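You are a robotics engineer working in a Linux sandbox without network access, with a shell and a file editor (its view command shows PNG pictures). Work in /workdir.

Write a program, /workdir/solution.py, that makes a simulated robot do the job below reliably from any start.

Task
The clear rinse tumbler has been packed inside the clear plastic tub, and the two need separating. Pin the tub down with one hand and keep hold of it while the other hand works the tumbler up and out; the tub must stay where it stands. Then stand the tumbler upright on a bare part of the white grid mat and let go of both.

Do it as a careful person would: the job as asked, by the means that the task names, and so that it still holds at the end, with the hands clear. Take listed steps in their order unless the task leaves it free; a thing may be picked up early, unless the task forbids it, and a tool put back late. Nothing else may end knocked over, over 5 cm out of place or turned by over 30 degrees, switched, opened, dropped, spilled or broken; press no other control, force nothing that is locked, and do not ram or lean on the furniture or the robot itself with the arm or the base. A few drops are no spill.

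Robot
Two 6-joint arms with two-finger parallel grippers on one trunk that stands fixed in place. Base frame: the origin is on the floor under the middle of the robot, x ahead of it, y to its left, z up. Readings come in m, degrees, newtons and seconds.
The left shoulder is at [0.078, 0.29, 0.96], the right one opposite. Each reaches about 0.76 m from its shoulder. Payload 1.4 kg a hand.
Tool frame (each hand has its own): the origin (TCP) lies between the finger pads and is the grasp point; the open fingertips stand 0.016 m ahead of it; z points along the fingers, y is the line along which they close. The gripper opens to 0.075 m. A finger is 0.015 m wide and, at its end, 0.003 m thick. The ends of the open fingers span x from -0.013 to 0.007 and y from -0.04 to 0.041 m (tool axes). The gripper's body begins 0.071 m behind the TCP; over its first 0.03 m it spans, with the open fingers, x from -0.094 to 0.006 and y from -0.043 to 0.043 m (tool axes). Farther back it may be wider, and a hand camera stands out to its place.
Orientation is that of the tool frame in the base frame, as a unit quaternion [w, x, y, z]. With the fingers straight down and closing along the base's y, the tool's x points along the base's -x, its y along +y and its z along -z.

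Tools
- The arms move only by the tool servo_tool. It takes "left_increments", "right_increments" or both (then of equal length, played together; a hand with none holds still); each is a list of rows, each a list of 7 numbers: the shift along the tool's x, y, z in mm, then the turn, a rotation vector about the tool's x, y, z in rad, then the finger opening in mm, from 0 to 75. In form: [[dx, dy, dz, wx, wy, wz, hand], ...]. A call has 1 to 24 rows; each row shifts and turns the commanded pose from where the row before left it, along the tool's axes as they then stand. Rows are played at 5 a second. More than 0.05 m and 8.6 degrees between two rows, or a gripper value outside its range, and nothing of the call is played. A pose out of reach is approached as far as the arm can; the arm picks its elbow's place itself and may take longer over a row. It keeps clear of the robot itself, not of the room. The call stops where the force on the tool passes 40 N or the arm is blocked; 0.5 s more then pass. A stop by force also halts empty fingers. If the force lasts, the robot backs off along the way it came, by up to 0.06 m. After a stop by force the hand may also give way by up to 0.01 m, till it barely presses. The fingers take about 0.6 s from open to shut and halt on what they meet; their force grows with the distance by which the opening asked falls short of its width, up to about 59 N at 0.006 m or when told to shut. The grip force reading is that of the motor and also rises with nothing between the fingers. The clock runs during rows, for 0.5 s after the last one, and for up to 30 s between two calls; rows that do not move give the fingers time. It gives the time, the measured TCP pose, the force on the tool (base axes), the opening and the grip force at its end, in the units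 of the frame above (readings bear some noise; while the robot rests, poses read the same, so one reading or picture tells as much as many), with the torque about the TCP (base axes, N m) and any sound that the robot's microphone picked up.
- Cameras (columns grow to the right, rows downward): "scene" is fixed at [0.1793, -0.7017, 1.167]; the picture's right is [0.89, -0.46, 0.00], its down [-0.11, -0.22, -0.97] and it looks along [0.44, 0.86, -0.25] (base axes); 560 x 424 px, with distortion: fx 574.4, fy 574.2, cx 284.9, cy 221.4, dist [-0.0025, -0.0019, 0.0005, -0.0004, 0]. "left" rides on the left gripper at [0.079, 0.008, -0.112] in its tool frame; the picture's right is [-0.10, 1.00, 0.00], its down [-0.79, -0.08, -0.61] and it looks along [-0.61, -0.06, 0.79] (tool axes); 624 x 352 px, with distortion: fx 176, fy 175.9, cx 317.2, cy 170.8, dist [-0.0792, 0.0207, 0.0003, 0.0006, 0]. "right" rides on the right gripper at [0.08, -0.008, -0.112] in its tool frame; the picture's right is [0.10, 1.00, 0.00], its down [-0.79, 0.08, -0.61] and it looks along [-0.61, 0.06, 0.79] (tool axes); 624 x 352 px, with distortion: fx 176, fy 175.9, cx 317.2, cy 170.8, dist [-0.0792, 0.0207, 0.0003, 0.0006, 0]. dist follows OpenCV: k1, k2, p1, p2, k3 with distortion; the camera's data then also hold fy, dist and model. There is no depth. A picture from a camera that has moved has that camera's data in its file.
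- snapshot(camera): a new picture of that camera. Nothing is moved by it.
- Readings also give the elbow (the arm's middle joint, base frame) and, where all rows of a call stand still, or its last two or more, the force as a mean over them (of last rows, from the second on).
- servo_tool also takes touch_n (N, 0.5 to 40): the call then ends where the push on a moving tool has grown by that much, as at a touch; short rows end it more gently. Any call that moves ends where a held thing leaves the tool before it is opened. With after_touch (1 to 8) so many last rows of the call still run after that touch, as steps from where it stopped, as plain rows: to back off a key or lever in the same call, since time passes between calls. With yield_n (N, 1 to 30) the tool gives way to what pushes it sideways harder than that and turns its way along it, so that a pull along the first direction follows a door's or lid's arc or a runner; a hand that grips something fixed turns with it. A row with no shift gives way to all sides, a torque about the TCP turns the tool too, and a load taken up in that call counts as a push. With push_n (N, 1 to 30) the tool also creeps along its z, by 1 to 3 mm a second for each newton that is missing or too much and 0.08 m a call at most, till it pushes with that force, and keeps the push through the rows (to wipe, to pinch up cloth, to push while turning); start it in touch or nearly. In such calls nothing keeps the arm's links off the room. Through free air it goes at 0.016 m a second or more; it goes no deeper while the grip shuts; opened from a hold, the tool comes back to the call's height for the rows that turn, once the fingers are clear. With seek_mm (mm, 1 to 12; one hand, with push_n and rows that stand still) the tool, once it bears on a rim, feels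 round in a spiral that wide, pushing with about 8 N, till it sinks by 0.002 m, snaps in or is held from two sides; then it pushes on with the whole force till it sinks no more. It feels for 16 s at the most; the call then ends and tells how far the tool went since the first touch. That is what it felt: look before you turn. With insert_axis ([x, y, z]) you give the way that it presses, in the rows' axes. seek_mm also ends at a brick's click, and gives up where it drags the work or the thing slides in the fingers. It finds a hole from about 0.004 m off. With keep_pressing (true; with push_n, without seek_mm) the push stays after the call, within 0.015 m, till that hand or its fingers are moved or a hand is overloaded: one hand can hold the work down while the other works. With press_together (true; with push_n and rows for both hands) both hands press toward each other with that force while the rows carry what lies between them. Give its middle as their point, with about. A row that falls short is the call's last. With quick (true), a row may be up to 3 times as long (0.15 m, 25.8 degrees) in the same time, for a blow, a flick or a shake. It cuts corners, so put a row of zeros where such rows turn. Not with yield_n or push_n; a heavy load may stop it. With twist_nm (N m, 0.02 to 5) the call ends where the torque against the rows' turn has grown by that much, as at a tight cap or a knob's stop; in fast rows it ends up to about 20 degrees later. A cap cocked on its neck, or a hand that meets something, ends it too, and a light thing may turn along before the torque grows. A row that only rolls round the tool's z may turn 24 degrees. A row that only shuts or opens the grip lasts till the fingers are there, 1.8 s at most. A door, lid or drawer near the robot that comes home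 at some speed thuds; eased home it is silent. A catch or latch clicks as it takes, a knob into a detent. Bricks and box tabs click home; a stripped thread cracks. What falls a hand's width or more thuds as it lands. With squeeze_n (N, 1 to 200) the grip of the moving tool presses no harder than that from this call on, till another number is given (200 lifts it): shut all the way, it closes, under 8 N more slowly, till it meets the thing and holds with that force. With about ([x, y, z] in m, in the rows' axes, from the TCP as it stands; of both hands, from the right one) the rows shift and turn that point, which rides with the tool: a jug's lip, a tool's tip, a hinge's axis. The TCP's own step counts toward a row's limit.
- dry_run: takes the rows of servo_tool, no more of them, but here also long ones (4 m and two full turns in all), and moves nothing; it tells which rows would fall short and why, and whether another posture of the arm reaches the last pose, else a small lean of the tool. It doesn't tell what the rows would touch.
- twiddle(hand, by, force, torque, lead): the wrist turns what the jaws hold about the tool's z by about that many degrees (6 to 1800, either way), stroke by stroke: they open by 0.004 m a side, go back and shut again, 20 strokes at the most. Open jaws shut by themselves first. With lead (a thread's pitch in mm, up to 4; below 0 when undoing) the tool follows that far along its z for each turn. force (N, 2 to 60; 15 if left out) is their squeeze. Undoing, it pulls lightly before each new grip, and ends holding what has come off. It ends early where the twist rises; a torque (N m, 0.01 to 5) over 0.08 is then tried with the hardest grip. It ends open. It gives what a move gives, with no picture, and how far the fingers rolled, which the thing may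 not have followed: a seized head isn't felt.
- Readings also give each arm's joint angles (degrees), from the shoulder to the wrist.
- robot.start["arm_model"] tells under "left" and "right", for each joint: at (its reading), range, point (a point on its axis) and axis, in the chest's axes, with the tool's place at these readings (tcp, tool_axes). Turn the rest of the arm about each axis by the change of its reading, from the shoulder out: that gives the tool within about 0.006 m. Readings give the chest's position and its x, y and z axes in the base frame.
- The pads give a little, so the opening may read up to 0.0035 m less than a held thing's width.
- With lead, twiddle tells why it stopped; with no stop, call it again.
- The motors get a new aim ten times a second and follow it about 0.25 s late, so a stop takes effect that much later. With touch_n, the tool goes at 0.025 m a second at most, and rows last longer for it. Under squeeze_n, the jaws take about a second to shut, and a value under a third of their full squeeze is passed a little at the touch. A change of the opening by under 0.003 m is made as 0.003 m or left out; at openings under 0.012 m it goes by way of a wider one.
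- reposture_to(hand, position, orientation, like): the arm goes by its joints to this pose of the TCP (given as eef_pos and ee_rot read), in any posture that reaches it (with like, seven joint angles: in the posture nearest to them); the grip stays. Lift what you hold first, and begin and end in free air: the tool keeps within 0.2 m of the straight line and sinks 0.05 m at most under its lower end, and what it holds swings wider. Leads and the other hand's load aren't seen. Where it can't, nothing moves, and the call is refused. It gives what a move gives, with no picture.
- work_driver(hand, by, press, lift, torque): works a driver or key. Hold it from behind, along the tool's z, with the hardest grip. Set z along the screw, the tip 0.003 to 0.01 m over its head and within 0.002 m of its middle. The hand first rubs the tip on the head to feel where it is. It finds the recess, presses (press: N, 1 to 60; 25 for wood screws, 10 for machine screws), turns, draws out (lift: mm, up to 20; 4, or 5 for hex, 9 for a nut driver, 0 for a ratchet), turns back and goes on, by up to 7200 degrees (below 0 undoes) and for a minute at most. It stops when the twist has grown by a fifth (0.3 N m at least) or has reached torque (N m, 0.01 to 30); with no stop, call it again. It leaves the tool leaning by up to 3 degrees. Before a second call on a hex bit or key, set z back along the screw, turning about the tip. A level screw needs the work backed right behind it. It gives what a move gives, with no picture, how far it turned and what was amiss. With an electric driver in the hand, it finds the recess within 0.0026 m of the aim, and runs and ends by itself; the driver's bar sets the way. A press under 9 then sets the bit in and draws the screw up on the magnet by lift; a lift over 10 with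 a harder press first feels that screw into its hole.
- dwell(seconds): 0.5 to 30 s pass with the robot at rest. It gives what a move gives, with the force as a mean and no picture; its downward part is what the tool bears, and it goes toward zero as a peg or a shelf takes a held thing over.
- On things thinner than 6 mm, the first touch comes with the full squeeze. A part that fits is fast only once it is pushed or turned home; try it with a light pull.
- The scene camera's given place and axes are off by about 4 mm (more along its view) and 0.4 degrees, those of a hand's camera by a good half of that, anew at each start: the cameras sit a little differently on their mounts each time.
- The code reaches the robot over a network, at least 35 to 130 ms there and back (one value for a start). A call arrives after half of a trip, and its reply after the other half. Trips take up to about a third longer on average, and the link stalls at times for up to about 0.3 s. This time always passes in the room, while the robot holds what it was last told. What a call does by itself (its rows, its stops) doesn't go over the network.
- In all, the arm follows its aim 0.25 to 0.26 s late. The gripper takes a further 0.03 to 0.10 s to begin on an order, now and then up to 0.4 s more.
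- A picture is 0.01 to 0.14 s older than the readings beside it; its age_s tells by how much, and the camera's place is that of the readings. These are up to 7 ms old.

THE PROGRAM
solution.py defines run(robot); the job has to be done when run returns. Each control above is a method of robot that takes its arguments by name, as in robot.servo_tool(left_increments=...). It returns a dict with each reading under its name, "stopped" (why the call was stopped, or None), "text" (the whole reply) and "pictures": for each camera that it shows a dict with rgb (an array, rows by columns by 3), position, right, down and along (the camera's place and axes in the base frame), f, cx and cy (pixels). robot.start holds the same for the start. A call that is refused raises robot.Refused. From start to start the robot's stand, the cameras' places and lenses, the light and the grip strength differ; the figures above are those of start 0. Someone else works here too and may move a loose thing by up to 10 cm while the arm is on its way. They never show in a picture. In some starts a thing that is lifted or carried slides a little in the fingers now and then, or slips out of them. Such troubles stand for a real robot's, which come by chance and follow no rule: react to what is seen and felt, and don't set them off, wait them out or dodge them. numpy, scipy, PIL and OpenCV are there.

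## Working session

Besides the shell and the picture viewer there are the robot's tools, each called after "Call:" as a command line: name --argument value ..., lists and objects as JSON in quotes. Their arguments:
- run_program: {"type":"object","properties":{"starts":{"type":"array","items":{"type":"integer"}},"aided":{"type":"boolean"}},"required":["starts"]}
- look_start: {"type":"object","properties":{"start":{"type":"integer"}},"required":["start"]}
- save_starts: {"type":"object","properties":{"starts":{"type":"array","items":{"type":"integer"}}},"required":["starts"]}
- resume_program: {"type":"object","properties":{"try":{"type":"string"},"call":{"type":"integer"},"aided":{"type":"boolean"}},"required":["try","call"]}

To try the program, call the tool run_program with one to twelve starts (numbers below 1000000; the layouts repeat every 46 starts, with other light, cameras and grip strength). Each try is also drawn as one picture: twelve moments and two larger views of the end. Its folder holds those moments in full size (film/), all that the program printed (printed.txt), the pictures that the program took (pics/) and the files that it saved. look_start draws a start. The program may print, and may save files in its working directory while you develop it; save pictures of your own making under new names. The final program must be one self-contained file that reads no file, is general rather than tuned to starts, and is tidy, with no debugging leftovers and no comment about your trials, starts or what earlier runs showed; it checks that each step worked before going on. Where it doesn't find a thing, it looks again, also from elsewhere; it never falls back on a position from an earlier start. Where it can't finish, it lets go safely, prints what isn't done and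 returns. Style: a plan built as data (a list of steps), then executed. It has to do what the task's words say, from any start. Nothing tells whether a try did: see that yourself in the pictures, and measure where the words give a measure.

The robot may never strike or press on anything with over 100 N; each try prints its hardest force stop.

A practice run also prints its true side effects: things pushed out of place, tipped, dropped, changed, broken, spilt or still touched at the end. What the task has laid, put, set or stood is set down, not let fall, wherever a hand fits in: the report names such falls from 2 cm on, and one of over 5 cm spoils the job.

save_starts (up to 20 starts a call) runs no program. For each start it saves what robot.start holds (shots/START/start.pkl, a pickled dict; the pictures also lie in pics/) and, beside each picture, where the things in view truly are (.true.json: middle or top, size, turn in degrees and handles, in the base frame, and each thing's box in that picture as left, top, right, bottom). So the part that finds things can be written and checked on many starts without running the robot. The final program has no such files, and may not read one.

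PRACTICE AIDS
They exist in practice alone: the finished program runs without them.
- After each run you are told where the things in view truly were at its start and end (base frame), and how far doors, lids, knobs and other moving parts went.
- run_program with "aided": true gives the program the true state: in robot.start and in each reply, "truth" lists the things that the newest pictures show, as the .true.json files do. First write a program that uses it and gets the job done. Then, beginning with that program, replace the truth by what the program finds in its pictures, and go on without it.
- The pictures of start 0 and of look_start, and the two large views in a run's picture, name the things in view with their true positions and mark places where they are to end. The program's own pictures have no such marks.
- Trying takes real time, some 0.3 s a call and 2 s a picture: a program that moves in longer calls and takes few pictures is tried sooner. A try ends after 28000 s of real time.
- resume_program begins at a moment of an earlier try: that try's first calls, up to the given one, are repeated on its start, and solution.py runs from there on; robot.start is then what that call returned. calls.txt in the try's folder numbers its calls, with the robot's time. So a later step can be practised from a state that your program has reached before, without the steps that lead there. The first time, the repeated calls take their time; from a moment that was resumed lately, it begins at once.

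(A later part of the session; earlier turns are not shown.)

View /workdir/view/m.png

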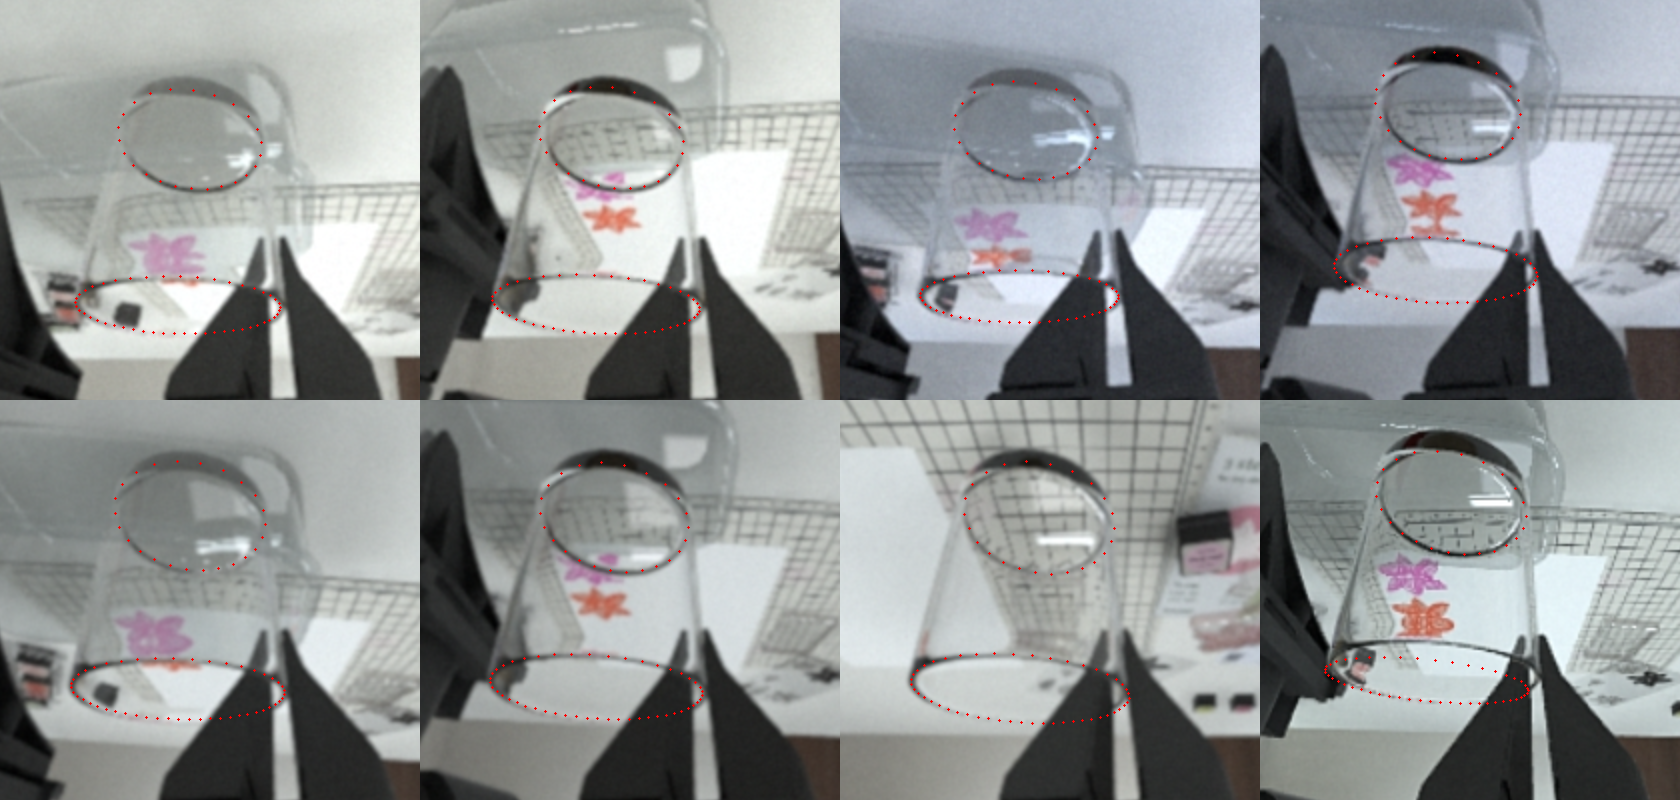

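```bash
cd /workdir; ls; ls dev; wc -l dev/p*.py; cat dev/build.sh; cat dev/p1_vision.py
```

```text
dev
pics
runs
shots
solution.py
start0
view
build.sh
c007.pkl
cmat.pkl
data.py
drift.py
e1.py
e2.py
e3.py
e4.py
e5.py
e6.py
e7.py
e8.py
geo.py
kin.py
lib0.py
mkexp.sh
mont.py
out.sh
p1_vision.py
p2_motion.py
p3_job.py
p4_dev.py
slide.py
summ.py
t1.py
t10.py
t11.py
t12.py
t13.py
t14.py
t15.py
t16.py
t17.py
t18.py
t19.py
t2.py
t20.py
t21.py
t22.py
t23.py
t24.py
t25.py
t3.py
t4.py
t5.py
t6.py
t7.py
t8.py
t9.py
vis.py
  497 dev/p1_vision.py
  227 dev/p2_motion.py
  322 dev/p3_job.py
   47 dev/p4_dev.py
 1093 total
#!/bin/bash
cd /workdir/dev
if [ "$1" = final ]; then cat p1_vision.py p2_motion.py p3_job.py | grep -v '#DEV' > ../solution.py
else cat p1_vision.py p2_motion.py p3_job.py p4_dev.py > ../solution.py; fi
python -m py_compile ../solution.py && rm -rf ../__pycache__ && wc -l ../solution.py
"""Take the clear tumbler out of the clear tub and stand it on a bare part of the grid mat.

One hand pinches the tub's free end wall and presses it onto the table. The other pinches the
tumbler's wall, draws it out and sets it down. Each hand steers by its own camera, which is first
levelled on the straight edges of the room, because the wrist is not quite where it reads.
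Lengths are in metres and angles in radians.
"""
from collections import namedtuple
from contextlib import suppress
from itertools import product

import cv2
import numpy as np
from scipy import ndimage
from scipy.optimize import least_squares
from scipy.spatial.transform import Rotation

UP = np.array([0.0, 0.0, 1.0])
TABLE_Z = 0.76

RIM_RADIUS = 0.0385
TUMBLER_HEIGHT = 0.092
FOOT_RADIUS = 0.035
FLOOR_RING_RADIUS = 0.0337      # the line where the tumbler's floor meets its wall
FLOOR_RING_DEPTH = 0.0824       # below the rim
TUMBLER_TAPER = np.radians(3)
TUMBLER_WEIGHT = 3.0

TUB_HEIGHT = 0.061
TUB_FLOOR = 0.005
TUB_HALF_LENGTH, TUB_HALF_WIDTH = 0.081, 0.045
TUB_END_WALL = 0.076            # from the tub's middle to the middle of an end wall, at the top
TUB_TAPER = np.radians(5)

SURE_SCORE, FAIR_SCORE, FAINT_SCORE = 0.55, 0.4, 0.25     # how much of an outline has to show

GRID_PITCH = 0.0127
MAT_THICKNESS = 0.002
LEAST_ROOM = FOOT_RADIUS + 0.008

JOINT_FRICTION = np.radians([0.1, 0.6, 0.4, 0.35, 0.25, 0.2])
JOINT_STIFFNESS = np.array([80.0, 80, 80, 40, 10, 10])
JOINT_MARGIN = np.radians(16)

# Forward tilts of the tool, the best first. Unlike tilts keep the two wrists apart.
LOOKING_TILTS = np.radians([25, 30, 35, 40, 45, 20, 15])
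PICKING_TILTS = np.radians([32, 36, 40, 44, 26, 20])
HOLDING_TILTS = np.radians([7, 10, 13, 16, 20, 25, 30])
LOOKOUTS = [(0.39, 0.14, 0.97), (0.33, 0.18, 1.0), (0.47, 0.18, 0.97)]

OPENING = 0.026
GRIP_DEPTH = 0.013              # of the grasp point below a rim
WALL_WIDTHS = (0.002, 0.012)    # what the fingers read when they hold a wall
TUB_SQUEEZE, TUMBLER_SQUEEZE = 45, 50
PIN_FORCE, MOST_PULL, TOUCH_FORCE = 12, 20, 4.5
HIGH, LOW = 0.10, 0.048         # heights over a grip from which a hand looks
LIFT = TUB_HEIGHT - TUB_FLOOR + 0.018
FAST, CARRY, SLOW = 0.022, 0.014, 0.007     # way in one row
MOST_SETBACKS = 6


# ---------------------------------------------------------------------------------- geometry

def turn(vector):
    """Rotation matrix of a rotation vector."""
    return cv2.Rodrigues(np.asarray(vector, float))[0]


def turn_of(matrix):
    return Rotation.from_matrix(matrix).as_rotvec()


def unit(vectors):
    vectors = np.asarray(vectors, float)
    return vectors / np.maximum(np.linalg.norm(vectors, axis=-1, keepdims=True), 1e-12)


def turn_between(a, b):
    """The least rotation that takes the unit vector a to b."""
    return turn(unit(np.cross(a, b)) * np.arccos(np.clip(a @ b, -1, 1)))


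def flat(vector):
    return np.array([vector[0], vector[1], 0.0])


def circle(centre, radius, count, axis=UP):
    angle = np.arange(count) * 2 * np.pi / count
    points = np.stack([np.cos(angle), np.sin(angle), np.zeros(count)], 1)
    return np.asarray(centre)[..., None, :] + radius * points @ turn_between(UP, axis).T


def rounded_box(half_length, half_width, corner, height, count):
    angle = np.linspace(0, np.pi / 2, 12)
    arc = np.stack([half_length - corner + corner * np.cos(angle),
                    half_width - corner + corner * np.sin(angle)], 1)
    loop = np.vstack([arc, arc[::-1] * [-1, 1], -arc, arc[::-1] * [1, -1], arc[:1]])
    along = np.r_[0, np.cumsum(np.linalg.norm(np.diff(loop, axis=0), axis=1))]
    at = np.linspace(0, along[-1], count, endpoint=False)
    return np.stack([np.interp(at, along, loop[:, 0]), np.interp(at, along, loop[:, 1]),
                     np.full(count, height)], 1)


def loop_normals(loop):
    """Unit normals of closed 2-D loops; outward if a loop runs anticlockwise."""
    tangent = np.roll(loop, -1, -2) - np.roll(loop, 1, -2)
    return unit(np.stack([tangent[..., 1], -tangent[..., 0]], -1))


# ---------------------------------------------------------------------------------- pictures

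def sample(image, pixels):
    return ndimage.map_coordinates(image, [pixels[..., 1], pixels[..., 0]], order=1, mode="nearest")


def smooth(image, sigma):
    return cv2.GaussianBlur(image.astype(np.float32), (0, 0), sigma)


def smooth_over(image, mask, sigma):
    return smooth(image * mask, sigma) / np.maximum(smooth(mask, sigma), 1e-3)


class View:
    """A picture and the camera that took it."""

    def __init__(self, picture):
        self.rgb = np.ascontiguousarray(picture["rgb"])
        self.grey = cv2.cvtColor(self.rgb, cv2.COLOR_RGB2GRAY).astype(np.float32)
        self.tone = np.log(self.grey + 12)
        self.position = np.array(picture["position"], float)
        axes = np.column_stack([picture["right"], picture["down"], picture["along"]])
        self.axes = Rotation.from_matrix(axes).as_matrix()
        self.focal = np.array([picture["f"], picture.get("fy", picture["f"])], float)
        self.middle = np.array([picture["cx"], picture["cy"]], float)
        self.lens = np.array(picture.get("dist", np.zeros(5)), float)
        soft = smooth(self.grey, 1.0)
        black = (soft < 0.42 * np.percentile(soft, 75)).astype(np.uint8)
        black = cv2.morphologyEx(black, cv2.MORPH_OPEN, np.ones((5, 5), np.uint8))
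        self.unhidden = 1 - cv2.dilate(black, np.ones((5, 5), np.uint8)).astype(np.float32)

    def distortion(self, x, y):
        k1, k2, p1, p2, k3 = self.lens
        r2 = np.minimum(x * x + y * y, 9)
        return (1 + r2 * (k1 + r2 * (k2 + r2 * k3)),
                2 * p1 * x * y + p2 * (r2 + 2 * x * x), p1 * (r2 + 2 * y * y) + 2 * p2 * x * y)

    def project(self, points):
        local = (np.asarray(points, float) - self.position) @ self.axes
        depth = np.maximum(local[..., 2], 1e-3)
        x, y = local[..., 0] / depth, local[..., 1] / depth
        scale, dx, dy = self.distortion(x, y)
        return np.stack([x * scale + dx, y * scale + dy], -1) * self.focal + self.middle

    def rays(self, pixels):
        seen = (np.asarray(pixels, float) - self.middle) / self.focal
        x, y = seen[..., 0], seen[..., 1]
        for _ in range(12):
            scale, dx, dy = self.distortion(x, y)
            x, y = (seen[..., 0] - dx) / scale, (seen[..., 1] - dy) / scale
        return unit(np.stack([x, y, np.ones_like(x)], -1)) @ self.axes.T

    def inside(self, pixels):
        size = np.array(self.grey.shape[::-1])
        return ((pixels > 2) & (pixels < size - 3)).all(-1)

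    def visible(self, pixels):
        """1 where the picture shows the room, 0 outside it or on black things such as the hands."""
        return self.inside(pixels) * sample(self.unhidden, pixels)

    def swing(self, rotation, pivot):
        self.axes = rotation @ self.axes
        self.position = pivot + rotation @ (self.position - pivot)

    def plan(self, z, centre, reach, step):
        """A square grid of points on a level plane, and where they lie in the picture."""
        offsets = np.arange(-reach, reach, step)
        x, y = np.meshgrid(centre[0] + offsets, centre[1] + offsets, indexing="ij")
        points = np.stack([x, y, np.full_like(x, z)], -1)
        return points, self.project(points)


class Edges:
    """The straight edges in a view; most of them run along the room's three axes."""

    def __init__(self, view):
        large = cv2.resize(view.grey, None, fx=2, fy=2, interpolation=cv2.INTER_CUBIC)
        large = np.clip(large * 200 / np.percentile(large, 85), 0, 255).astype(np.uint8)
        found = cv2.createLineSegmentDetector(cv2.LSD_REFINE_STD, 0.8, 0.8, 1.0).detect(large)[0]
        ends = np.zeros((0, 2, 2)) if found is None else (found.reshape(-1, 2, 2) + 0.5) / 2 - 0.5
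        length = np.linalg.norm(ends[:, 1] - ends[:, 0], axis=1)
        keep = (length > 8) & (view.visible(ends.mean(1)) > 0.99)
        rays = view.rays(ends[keep])
        self.length = length[keep]
        self.normal = unit(np.cross(rays[:, 0], rays[:, 1]))
        self.sight = unit(rays.sum(1))

    def misfit(self, axes):
        """Angle between each edge and each of the axes (columns), as the camera sees them."""
        sine = np.sqrt(1 - np.minimum((self.sight @ axes) ** 2, 0.99))
        return self.normal @ axes / sine

    def support(self, axes, slack):
        misfit = np.abs(self.misfit(axes)).min(1) / np.hypot(0.7 / self.length, slack)
        return np.sum(np.sqrt(self.length) / (1 + misfit ** 2))

    def room_axes(self):
        choices = [turn(UP * yaw) for yaw in np.radians(np.arange(-45, 45, 0.25))]
        return max(choices, key=lambda axes: self.support(axes[:, :2], 0.01))

    def camera_skew(self, room, guess):
        """The rotation of the camera that lines the edges up with the room."""
        def refine(skew):
            rows = np.arange(len(self.length))
            for slack in np.repeat([0.05, 0.03, 0.015, 0.008, 0.004, 0.003, 0.003], 2):
                misfit = self.misfit(turn(-skew) @ room)
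                pick = rows, np.abs(misfit).argmin(1)
                slope = np.stack([(self.misfit(turn(-skew - nudge) @ room) - misfit)[pick] / 1e-4
                                  for nudge in 1e-4 * np.eye(3)], 1)
                sigma = np.hypot(0.35 / self.length, slack)
                weight = 1 / sigma ** 2 / (1 + (misfit[pick] / sigma / 2) ** 2) ** 2
                prior = 1 / 0.06 ** 2
                skew = skew - np.linalg.solve(slope.T * weight @ slope + prior * np.eye(3),
                                              slope.T * weight @ misfit[pick] + prior * (skew - start))
            return skew

        start = turn_of(guess)
        fits = [refine(start + nudge) for nudge in np.vstack([np.zeros(3), 0.07 * np.eye(3), -0.07 * np.eye(3)])]
        return turn(max(fits, key=lambda skew: self.support(turn(-skew) @ room, 0.007)))


# ---------------------------------------------------------------------------------- the tumbler

LEANING_AXES = [turn([lean, 0, 0]) @ UP for lean in np.radians([0, -8, 8, -16, 16])]


class Tumbler(namedtuple("Tumbler", "rim axis score")):
    """rim: middle of the opening; axis: from the foot to the opening."""

    @property
    def foot(self):
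        return self.rim - TUMBLER_HEIGHT * self.axis

    @property
    def lowest(self):
        return self.foot[2] - FOOT_RADIUS * np.sin(self.lean)

    @property
    def lean(self):
        return np.arccos(np.clip(self.axis[2], -1, 1))


def darkness(tone, pixels, normals):
    """How much darker a line is than the darker of its two sides."""
    sides = np.minimum(sample(tone, pixels + 2.8 * normals), sample(tone, pixels - 2.8 * normals))
    return sides - sample(tone, pixels)


def ring_score(view, tone, ring):
    pixels = view.project(ring)
    return (np.clip(darkness(tone, pixels, loop_normals(pixels)) / 0.2, -0.2, 1) * view.inside(pixels)).mean()


def shows_opening(view, rim, axis):
    """Whether a rim spans ten pixels at its narrowest; seen edge-on, it would fit any dark line."""
    sight = view.position - rim
    return 2 * RIM_RADIUS * view.focal[0] * (sight @ axis) > 10 * (sight ** 2).sum(-1)


def trace_ring(view, tone, ring, reach):
    """The darkest line within reach pixels of a ring: its points, their normals and weights."""
    pixels = view.project(ring)
    normals = loop_normals(pixels)
    shifts = np.arange(-reach, reach + 0.01, 0.25)
    across = normals[:, None]
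    probes = pixels[:, None] + shifts[:, None] * across
    dark = darkness(tone, probes, across)
    valley = (sample(tone, probes + 2.5 * across) + sample(tone, probes - 2.5 * across)) / 2 - sample(tone, probes)
    best = (dark + valley).argmax(1)
    pick = np.arange(len(ring)), best
    found = (dark[pick] > 0.06) & (best > 0) & (best < len(shifts) - 1) & view.inside(pixels)
    return probes[pick], normals, np.clip(dark[pick] / 0.25, 0, 1) * found


def fit_tumbler(view, rim, axis=UP, may_lean=False, reach=4):
    """Pull a tumbler onto the dark lines of its rim and, if it may lean, of its floor."""
    tone = smooth(view.tone, 0.7)
    frame = turn_between(UP, axis)

    def axis_of(state):
        return frame @ turn([state[3], state[4], 0]) @ UP

    def rings(state, with_floor=may_lean):
        leaning = axis_of(state)
        shapes = [circle(state[:3], RIM_RADIUS, 96, leaning)]
        if with_floor:
            shapes.append(circle(state[:3] - FLOOR_RING_DEPTH * leaning, FLOOR_RING_RADIUS, 48, leaning))
        return shapes

    def misfit(state, traces):
        gaps = [((view.project(ring) - points) * normals).sum(1) * weight
                for ring, (points, normals, weight) in zip(rings(state), traces)]
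        return np.concatenate(gaps + [state[3:] * (3 if may_lean else 1e3)])

    state = np.r_[rim, 0, 0]
    for limit in (reach, 2.5, 1.5):
        traces = [trace_ring(view, tone, ring, limit) for ring in rings(state)]
        if np.count_nonzero(traces[0][2]) < 15:
            return Tumbler(rim, axis, 0.0)
        state = least_squares(misfit, state, args=(traces,), loss="cauchy", f_scale=0.4,
                              x_scale=[1e-3] * 3 + [1e-2] * 2, max_nfev=15).x
    if np.linalg.norm(state[:3] - rim) > 0.04 or not shows_opening(view, state[:3], axis_of(state)):
        return Tumbler(rim, axis, 0.0)
    tone = smooth(view.tone, 0.9)
    rim_line, floor_line = rings(state, True)
    score = ring_score(view, tone, rim_line) + 0.5 * max(ring_score(view, tone, floor_line), 0)
    return Tumbler(state[:3], axis_of(state), float(score))


def dark_lines(view):
    tone = smooth(view.tone, 0.9)
    closed = cv2.morphologyEx(tone, cv2.MORPH_CLOSE, cv2.getStructuringElement(cv2.MORPH_ELLIPSE, (7, 7)))
    return np.clip((closed - tone) / 0.2, 0, 1)


def rim_seeds(view, rim, reach):
    """Places and axes at which a ring as wide as the rim lies on dark lines, the best first."""
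    lines = dark_lines(view)
    cell, border = np.array([0.005, 0.002, 0.002]), np.array([3, 20, 20])
    points, layers = [], []
    for level in range(-8, 9):
        grid, pixels = view.plan(rim[2] + level * cell[0], rim, reach + border[1] * cell[1], cell[1])
        layer = sample(lines, pixels) * view.inside(pixels)
        layers.append(smooth(layer, 0.8) - 0.6 * smooth(layer, 4))
        points.append(grid)
    layers = np.array(layers)

    def window(volume, offset):
        return volume[tuple(slice(edge + shift, size - edge + shift)
                            for edge, shift, size in zip(border, offset, layers.shape))]

    centres, seeds = window(np.array(points), (0, 0, 0)), []
    for axis in LEANING_AXES:
        offsets = np.round(np.roll(circle(np.zeros(3), RIM_RADIUS, 48, axis), 1, 1) / cell).astype(int)
        match = sum(window(layers, offset) for offset in offsets)
        match[~shows_opening(view, centres, axis)] = -np.inf
        for _ in range(3):
            peak = np.unravel_index(match.argmax(), match.shape)
            seeds.append((match[peak], centres[peak], axis))
            match[:, np.linalg.norm(centres[peak[0]] - centres[peak], axis=-1) < 0.02] = -np.inf
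    return [seed[1:] for seed in sorted(seeds, key=lambda seed: -seed[0])]


def find_tumblers(view, rim, reach):
    """Standing or leaning tumblers whose rim is within reach of a place, the likeliest first."""
    fits = [fit_tumbler(view, centre, axis, may_lean=True) for centre, axis in rim_seeds(view, rim, reach)[:10]]
    kept = []
    for fit in sorted(fits, key=lambda fit: -fit.score):
        if fit.score > SURE_SCORE and all(np.linalg.norm(fit.rim - other.rim) > 0.02 for other in kept):
            kept.append(upright_unless_leaning(view, fit))
    return sorted(kept, key=lambda fit: -fit.score)[:3]


def find_held(view, known, pinch):
    """The tumbler in the fingers; it may have slid down and swung about the point of the pinch."""
    lines = smooth(dark_lines(view), 2) - smooth(dark_lines(view), 6)
    seeds = []
    for swing in product(np.radians([0, -7, 7, -14, 14, -21, 21]), np.radians([0, -7, 7]), [0]):
        axis = turn(swing) @ known.axis
        rims = pinch + turn(swing) @ (known.rim - pinch) - np.arange(-0.008, 0.034, 0.002)[:, None] * axis
        rings = circle(rims, RIM_RADIUS, 64, axis), circle(rims - FLOOR_RING_DEPTH * axis, FLOOR_RING_RADIUS, 48, axis)
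        match = sum(sample(lines, view.project(ring)).sum(1) for ring in rings)
        seeds.append((match.max(), rims[match.argmax()], axis))
    seeds = sorted(seeds, key=lambda seed: -seed[0])[:4] + [(0, known.rim, known.axis)]
    return max((fit_tumbler(view, rim, axis, may_lean=True) for _, rim, axis in seeds), key=lambda fit: fit.score)


def upright_unless_leaning(view, fit):
    upright = fit_tumbler(view, fit.rim)
    return fit if fit.lean > np.radians(2.5) and fit.score > upright.score + 0.05 else upright


# ---------------------------------------------------------------------------------- the tub

Tub = namedtuple("Tub", "foot length_axis score")
TUB_RIM_LINE = rounded_box(TUB_HALF_LENGTH, TUB_HALF_WIDTH, 0.027, TUB_HEIGHT - 0.001, 110)
TUB_FOOT_LINE = rounded_box(0.070, 0.034, 0.020, 0.002, 90)


def tub_scores(view, tone, poses, z, half_step):
    """For poses (x, y, yaw): how much of the tub's outline is darker inside than outside."""
    total = count = 0
    cos, sin = np.cos(poses[:, 2:]), np.sin(poses[:, 2:])
    for line in (TUB_RIM_LINE, TUB_FOOT_LINE):
        x = poses[:, :1] + cos * line[:, 0] - sin * line[:, 1]
        y = poses[:, 1:2] + sin * line[:, 0] + cos * line[:, 1]
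        points = np.stack([x, y, np.full_like(x, z + line[0, 2])], -1)
        pixels = view.project(points)
        outward = -loop_normals(pixels)
        step = sample(tone, pixels + half_step * outward) - sample(tone, pixels - half_step * outward)
        weight = view.visible(pixels)
        if line is TUB_FOOT_LINE:
            weight *= (loop_normals(points[..., :2]) * (view.position - points)[..., :2]).sum(-1) > 0.02
        total = total + (np.tanh(step / 0.05) * weight).sum(1)
        count = count + weight.sum(1)
    return total / np.maximum(count, 100)


def fit_tub(view, foot, length_axis, reach=0.004):
    tone = smooth(view.tone, 0.8)
    pose = np.array([foot[0], foot[1], np.arctan2(length_axis[1], length_axis[0])])
    nudges = np.stack(np.meshgrid(*[np.linspace(-1, 1, 5)] * 3), -1).reshape(-1, 3) * [reach, reach, 0.05]
    for scale in (1, 0.5, 0.25, 0.12):
        poses = pose + scale * nudges
        scores = tub_scores(view, tone, poses, foot[2], 1.3)
        pose = poses[scores.argmax()]
    return Tub(np.array([pose[0], pose[1], foot[2]]), turn(UP * pose[2])[:, 0], float(scores.max()))


def find_tub_round(view, tumbler):
    """The tub that the tumbler stands in; its length axis points to the end that has room."""
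    z = tumbler.lowest - TUB_FLOOR
    yaw, offset = [grid.ravel() for grid in np.meshgrid(np.radians(np.arange(0, 360, 4)),
                                                        np.arange(0, 0.043, 0.003))]
    poses = np.stack([tumbler.foot[0] + offset * np.cos(yaw), tumbler.foot[1] + offset * np.sin(yaw), yaw], 1)
    scores = tub_scores(view, smooth(view.tone, 1.2), poses, z, 2.0)
    fits = [fit_tub(view, [x, y, z], turn(UP * yaw)[:, 0]) for x, y, yaw in poses[np.argsort(-scores)[:3]]]
    return max(fits, key=lambda tub: tub.score)


# ---------------------------------------------------------------------------------- the mat

class Mat:
    """The grid mat as one view shows it: its height and how much bare grid lies round each point."""

    STEP = 0.0015

    def __init__(self, view, centre, reach):
        self.rectify(view, centre[2], centre, reach)
        wave = self.grid_wave(0.2)
        z = view.position[2] - (view.position[2] - centre[2]) * GRID_PITCH * np.linalg.norm(wave)
        self.rectify(view, z, centre, reach)
        wave = self.grid_wave(0.03)
        self.z = z

        strength = []
        for direction in (wave, np.array([-wave[1], wave[0]])):
            phase = 2 * np.pi * self.points[..., :2] @ direction
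            parts = [smooth_over(self.lines * part, self.seen, 0.007 / self.STEP)
                     for part in (np.cos(phase), np.sin(phase))]
            strength.append(2 * np.hypot(*parts))
        strength = np.maximum(*strength) * self.seen
        typical = cv2.erode(strength, np.ones((20, 20), np.uint8)).max()
        grid = strength > max(0.55 * typical, 0.012)

        # With the lines wiped off, a clear thing on the grid shows as a sharp change of shade.
        shade = cv2.morphologyEx(smooth(self.tone, 0.8), cv2.MORPH_CLOSE, np.ones((7, 7), np.uint8))
        shade = smooth_over(shade, self.seen, 0.003 / self.STEP)
        plain = grid
        for _ in range(4):
            plain = grid & (np.abs(shade - smooth_over(shade, plain, 0.016 / self.STEP)) < 0.03)
        self.grid = grid  #DEV
        patches = ndimage.label(ndimage.binary_opening(~plain, np.ones((3, 5))))[0]
        self.bare = grid & ((patches == 0) | (np.bincount(patches.ravel())[patches] * self.STEP ** 2 < 1e-4))
        self.room = ndimage.distance_transform_edt(np.pad(self.bare, 1))[1:-1, 1:-1] * self.STEP

    def rectify(self, view, z, centre, reach):
        self.points, pixels = view.plan(z, centre, reach, self.STEP)
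        self.seen = (view.visible(pixels) > 0.99).astype(np.float32)
        self.tone = sample(view.tone, pixels)
        detail = self.tone - smooth_over(self.tone, self.seen, 0.004 / self.STEP)
        self.lines = np.clip(detail, -0.12, 0.12) * self.seen

    def grid_wave(self, tolerance):
        """Wave vector (1/m) of the strongest set of lines that are about a grid pitch apart."""
        size = 1024
        power = np.abs(np.fft.rfft2(self.lines, (size, size)))
        waves = np.stack(np.meshgrid(np.fft.fftfreq(size, self.STEP), np.fft.rfftfreq(size, self.STEP),
                                     indexing="ij"), -1)
        power *= np.abs(np.linalg.norm(waves, axis=-1) * GRID_PITCH - 1) < tolerance
        peak = waves.reshape(-1, 2)[power.argmax()]
        weight = np.maximum(power - 0.7 * power.max(), 0) * (np.linalg.norm(waves - peak, axis=-1) < 6)
        return np.tensordot(weight, waves, 2) / weight.sum() if weight.any() else np.array([0, 1 / GRID_PITCH])

    def room_at(self, point):
        index = np.round((point[:2] - self.points[0, 0, :2]) / self.STEP).astype(int)
        return self.room[tuple(index)] if (index >= 0).all() and (index < self.room.shape).all() else 0.0

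    def places(self, near, least_room):
        """Bare places, the best first: much room round them and, second to that, close to near."""
        distance = np.linalg.norm(self.points[..., :2] - near[:2], axis=-1)
        merit = smooth(np.minimum(self.room, 0.07), 0.012 / self.STEP) - 0.04 * distance
        merit[self.room < least_room] = -np.inf
        while np.isfinite(merit.max()):
            best = self.points[np.unravel_index(merit.argmax(), merit.shape)]
            yield best
            merit[np.linalg.norm(self.points - best, axis=-1) < 0.015] = -np.inf
```

```bash
cd /workdir; cat dev/p2_motion.py
```

```text
# ---------------------------------------------------------------------------------- the arms

class Trouble(Exception):
    """A step did not work; the message tells what was seen or felt."""


class Pose(namedtuple("Pose", "position rotation")):
    def shifted(self, shift):
        return Pose(self.position + shift, self.rotation)


def wall_grip(rim, outward, taper, tilt, up=UP):
    """The tool's pose for pinching a wall below a point of its rim, with the fingers tilted forward."""
    sign = np.sign(outward[1])
    normal = sign * (outward * np.cos(taper) - up * np.sin(taper))
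    down = -up * np.cos(taper) - outward * np.sin(taper)
    forward = sign * np.cross(outward, up)
    along = down * np.cos(tilt) + forward * np.sin(tilt)
    # A finger is a wedge, so the middle of where it crosses the rim lies ahead of the grasp point.
    ahead = 0.0145 - 0.02 * tilt
    return Pose(rim + GRIP_DEPTH * down - ahead * forward, np.column_stack([np.cross(normal, along), normal, along]))


class Arm:
    """The kinematics of one arm."""

    def __init__(self, start, side):
        model = start["arm_model"][side]
        chest, origin = np.array(start["chest axes"]).T, np.array(start["chest position"])
        self.joints = [index for index, axis in enumerate(model["axis"]) if np.any(axis)]
        self.home = np.radians(model["at"])[self.joints]
        self.limits = np.radians(model["range"])[self.joints]
        self.points = np.array(model["point"])[self.joints] @ chest.T + origin
        self.axes = unit(np.array(model["axis"])[self.joints] @ chest.T)
        self.tool = Pose(chest @ model["tcp"] + origin,
                         Rotation.from_matrix(chest @ np.array(model["tool_axes"]).T).as_matrix())

    def forward(self, angles):
        """The tool's pose and Jacobian."""
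        rotation, shift, axes, points = np.eye(3), np.zeros(3), [], []
        for axis, point, angle in zip(self.axes, self.points, angles - self.home):
            axes.append(rotation @ axis)
            points.append(rotation @ point + shift)
            rotation = rotation @ turn(axis * angle)
            shift = points[-1] - rotation @ point
        pose = Pose(rotation @ self.tool.position + shift, rotation @ self.tool.rotation)
        return pose, np.vstack([np.cross(axes, pose.position - np.array(points)).T, np.transpose(axes)])

    def solve(self, goal, angles):
        """The joint angles of a pose, or None where the arm does not reach it."""
        for _ in range(40):
            pose, jacobian = self.forward(angles)
            error = np.r_[goal.position - pose.position, turn_of(goal.rotation @ pose.rotation.T)]
            if np.linalg.norm(error) < 2e-5:
                return angles
            change = np.linalg.solve(jacobian.T @ jacobian + 1e-5 * np.eye(6), jacobian.T @ error)
            angles = angles + change * min(1, 0.3 / np.abs(change).max())
        return None

    def margin(self, goal):
        """How far the joints stay from their limits at a pose."""
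        angles = self.solve(goal, self.home)
        if angles is None:
            return -np.inf
        return np.minimum(angles - self.limits[:, 0], self.limits[:, 1] - angles).min()

    def best_tilt(self, tilts, poses_at):
        """The first of the tool's tilts with which the arm reaches some poses at ease."""
        return max(tilts, key=lambda tilt: min(JOINT_MARGIN, *map(self.margin, poses_at(tilt))))


class Hand:
    """One hand with its camera. Its poses are meant as that camera sees them, once levelled.

    The joints are soft, so each command leads the wanted angles by the joints' friction, by what
    the load will bend them, and by a bias that is learnt from where the earlier moves ended.
    """

    def __init__(self, body, side):
        self.body, self.side = body, side
        self.sign = 1 if side == "left" else -1
        self.arm = Arm(body.readings, side)
        self.skew = np.eye(3)
        self.opening = OPENING
        self.start_afresh()

    def read(self, name):
        return np.array(self.body.readings[f"{self.side}_{name}"], float)

    @property
    def read_pose(self):
        return Pose(self.read("eef_pos"), Rotation.from_quat(np.roll(self.read("ee_rot"), -1)).as_matrix())

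    @property
    def pose(self):
        return Pose(self.read_pose.position, self.skew @ self.read_pose.rotation)

    @property
    def angles(self):
        told = np.radians(self.read("joint angles"))[self.arm.joints]
        solved = self.arm.solve(self.read_pose, told)
        return told if solved is None else solved

    @property
    def width(self):
        return float(self.read("grip_width"))

    @property
    def holds_wall(self):
        return self.opening == 0 and WALL_WIDTHS[0] < self.width < WALL_WIDTHS[1]

    def start_afresh(self):
        """At the start and after a stop, the commanded pose is where the tool stands."""
        self.command = self.arm.forward(self.angles)[0]
        self.drag, self.bias, self.load = np.zeros((3, 6))

    def play(self, rows, **options):
        reply = self.body.servo(**{f"{self.side}_increments": rows}, **options)
        for key, why in reply.items():
            if "out of reach" in key:
                self.start_afresh()
                raise Trouble(f"the {self.side} hand fell short in {why}")

    def move(self, goal, step=FAST, load=None, learn=True, rest=1):
        """Go straight to a pose. load: the force and torque that the hand is to exert there."""
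        begin, angles = self.read_pose, self.angles
        shift = goal.position - begin.position
        swing = turn_of(self.skew.T @ goal.rotation @ begin.rotation.T)
        load = self.load if load is None else load
        count = int(np.clip(np.ceil(max(np.linalg.norm(shift) / step, np.linalg.norm(swing) / (4 * step),
                                        np.linalg.norm(load - self.load) / 2)), 1, 24 - rest))
        rows, command, drag = [], self.command, self.drag
        for part in np.arange(1, count + 1) / count:
            part = part if count < 4 else (part + (1 - np.cos(np.pi * part)) / 2) / 2
            solved = self.arm.solve(Pose(begin.position + part * shift, turn(part * swing) @ begin.rotation), angles)
            if solved is None:
                raise Trouble(f"the {self.side} hand cannot reach {goal.position.round(3)}")
            drag = np.clip(drag + 4 * (solved - angles), -JOINT_FRICTION, JOINT_FRICTION)
            angles = solved
            bend = self.arm.forward(angles)[1].T @ (self.load + part * (load - self.load)) / JOINT_STIFFNESS
            aim = self.arm.forward(angles + drag + bend + self.bias)[0]
            rows.append([*(1000 * command.rotation.T @ (aim.position - command.position)).tolist(),
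                         *turn_of(command.rotation.T @ aim.rotation).tolist(), 1000 * self.opening])
            command = aim
        self.play(rows + [[0] * 6 + [1000 * self.opening]] * rest)
        self.command, self.drag, self.load = command, drag, load
        note(self, 'move', goal, angles)  #DEV
        if learn:
            self.bias = self.bias + angles - self.angles

    def settle(self, goal, step=FAST):
        """Go to a pose in free air, and correct till the readings agree with it."""
        for _ in range(3):
            self.move(goal, step)
            if (np.linalg.norm(goal.position - self.pose.position) < 0.003
                    and np.linalg.norm(turn_of(goal.rotation @ self.pose.rotation.T)) < 0.02):
                break

    def look_down_from(self, position):
        def poses_at(tilt):
            return [Pose(np.array(position, float), turn([0, np.pi - tilt, 0]))]

        self.move(*poses_at(self.arm.best_tilt(LOOKING_TILTS, poses_at)))
        return self.look()

    def straddle(self, grip):
        """Lower the open fingers on either side of a wall."""
        self.move(grip.shifted(0.012 * UP), SLOW, learn=False)
        if self.pose.position[2] - grip.position[2] > 0.02:
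            raise Trouble(f"the {self.side} hand met something above the wall")
        self.settle(grip, SLOW)

    def pinch(self, force):
        self.opening = 0
        self.play([[0] * 7] * 2, squeeze_n=force)
        note(self, 'pinch')  #DEV
        if not self.holds_wall:
            raise Trouble(f"the {self.side} fingers closed to {self.width:.4f} m, which is no wall")

    def wrench(self, force, point):
        """A force through a point, as force and torque at the tool."""
        return np.r_[force, np.cross(point - self.pose.position, force)]

    def exert(self, load):
        """Stay where the tool stands and push with a load."""
        self.move(self.pose, load=load, learn=False)

    def let_go(self):
        """Stop pushing, open the fingers and draw back till they are above all that stands here."""
        if self.load.any():
            self.exert(np.zeros(6))
        self.opening = OPENING
        self.play([[0] * 6 + [1000 * OPENING]] * 4)
        note(self, 'open')  #DEV
        if self.pose.position[2] < TABLE_Z + TUMBLER_HEIGHT + 0.05:
            self.move(self.pose.shifted(0.04 * UP), SLOW)
            self.move(self.pose.shifted(-0.07 * self.pose.rotation[:, 2]))

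    def look(self):
        view = View(self.body.robot.snapshot(camera=self.side)["pictures"][self.side])
        self.skew = Edges(view).camera_skew(self.body.room, self.skew)
        view.swing(self.skew, self.pose.position)
        say('   look', self.side, 'skew', np.degrees(turn_of(self.skew)).round(1))  #DEV
        return view


class Body:
    """The robot with its two hands and its latest readings."""

    def __init__(self, robot):
        self.robot, self.readings = robot, dict(robot.start)
        self.room = Edges(View(robot.start["pictures"]["scene"])).room_axes()
        self.hands = [Hand(self, side) for side in ("left", "right")]

    def servo(self, **arguments):
        try:
            reply = self.robot.servo_tool(**arguments)
        except self.robot.Refused as refusal:
            raise Trouble(f"a move was refused: {refusal}") from refusal
        self.readings.update(reply)
        if reply["stopped"]:
            for hand in self.hands:
                hand.start_afresh()
            raise Trouble(reply["stopped"])
        return reply
```

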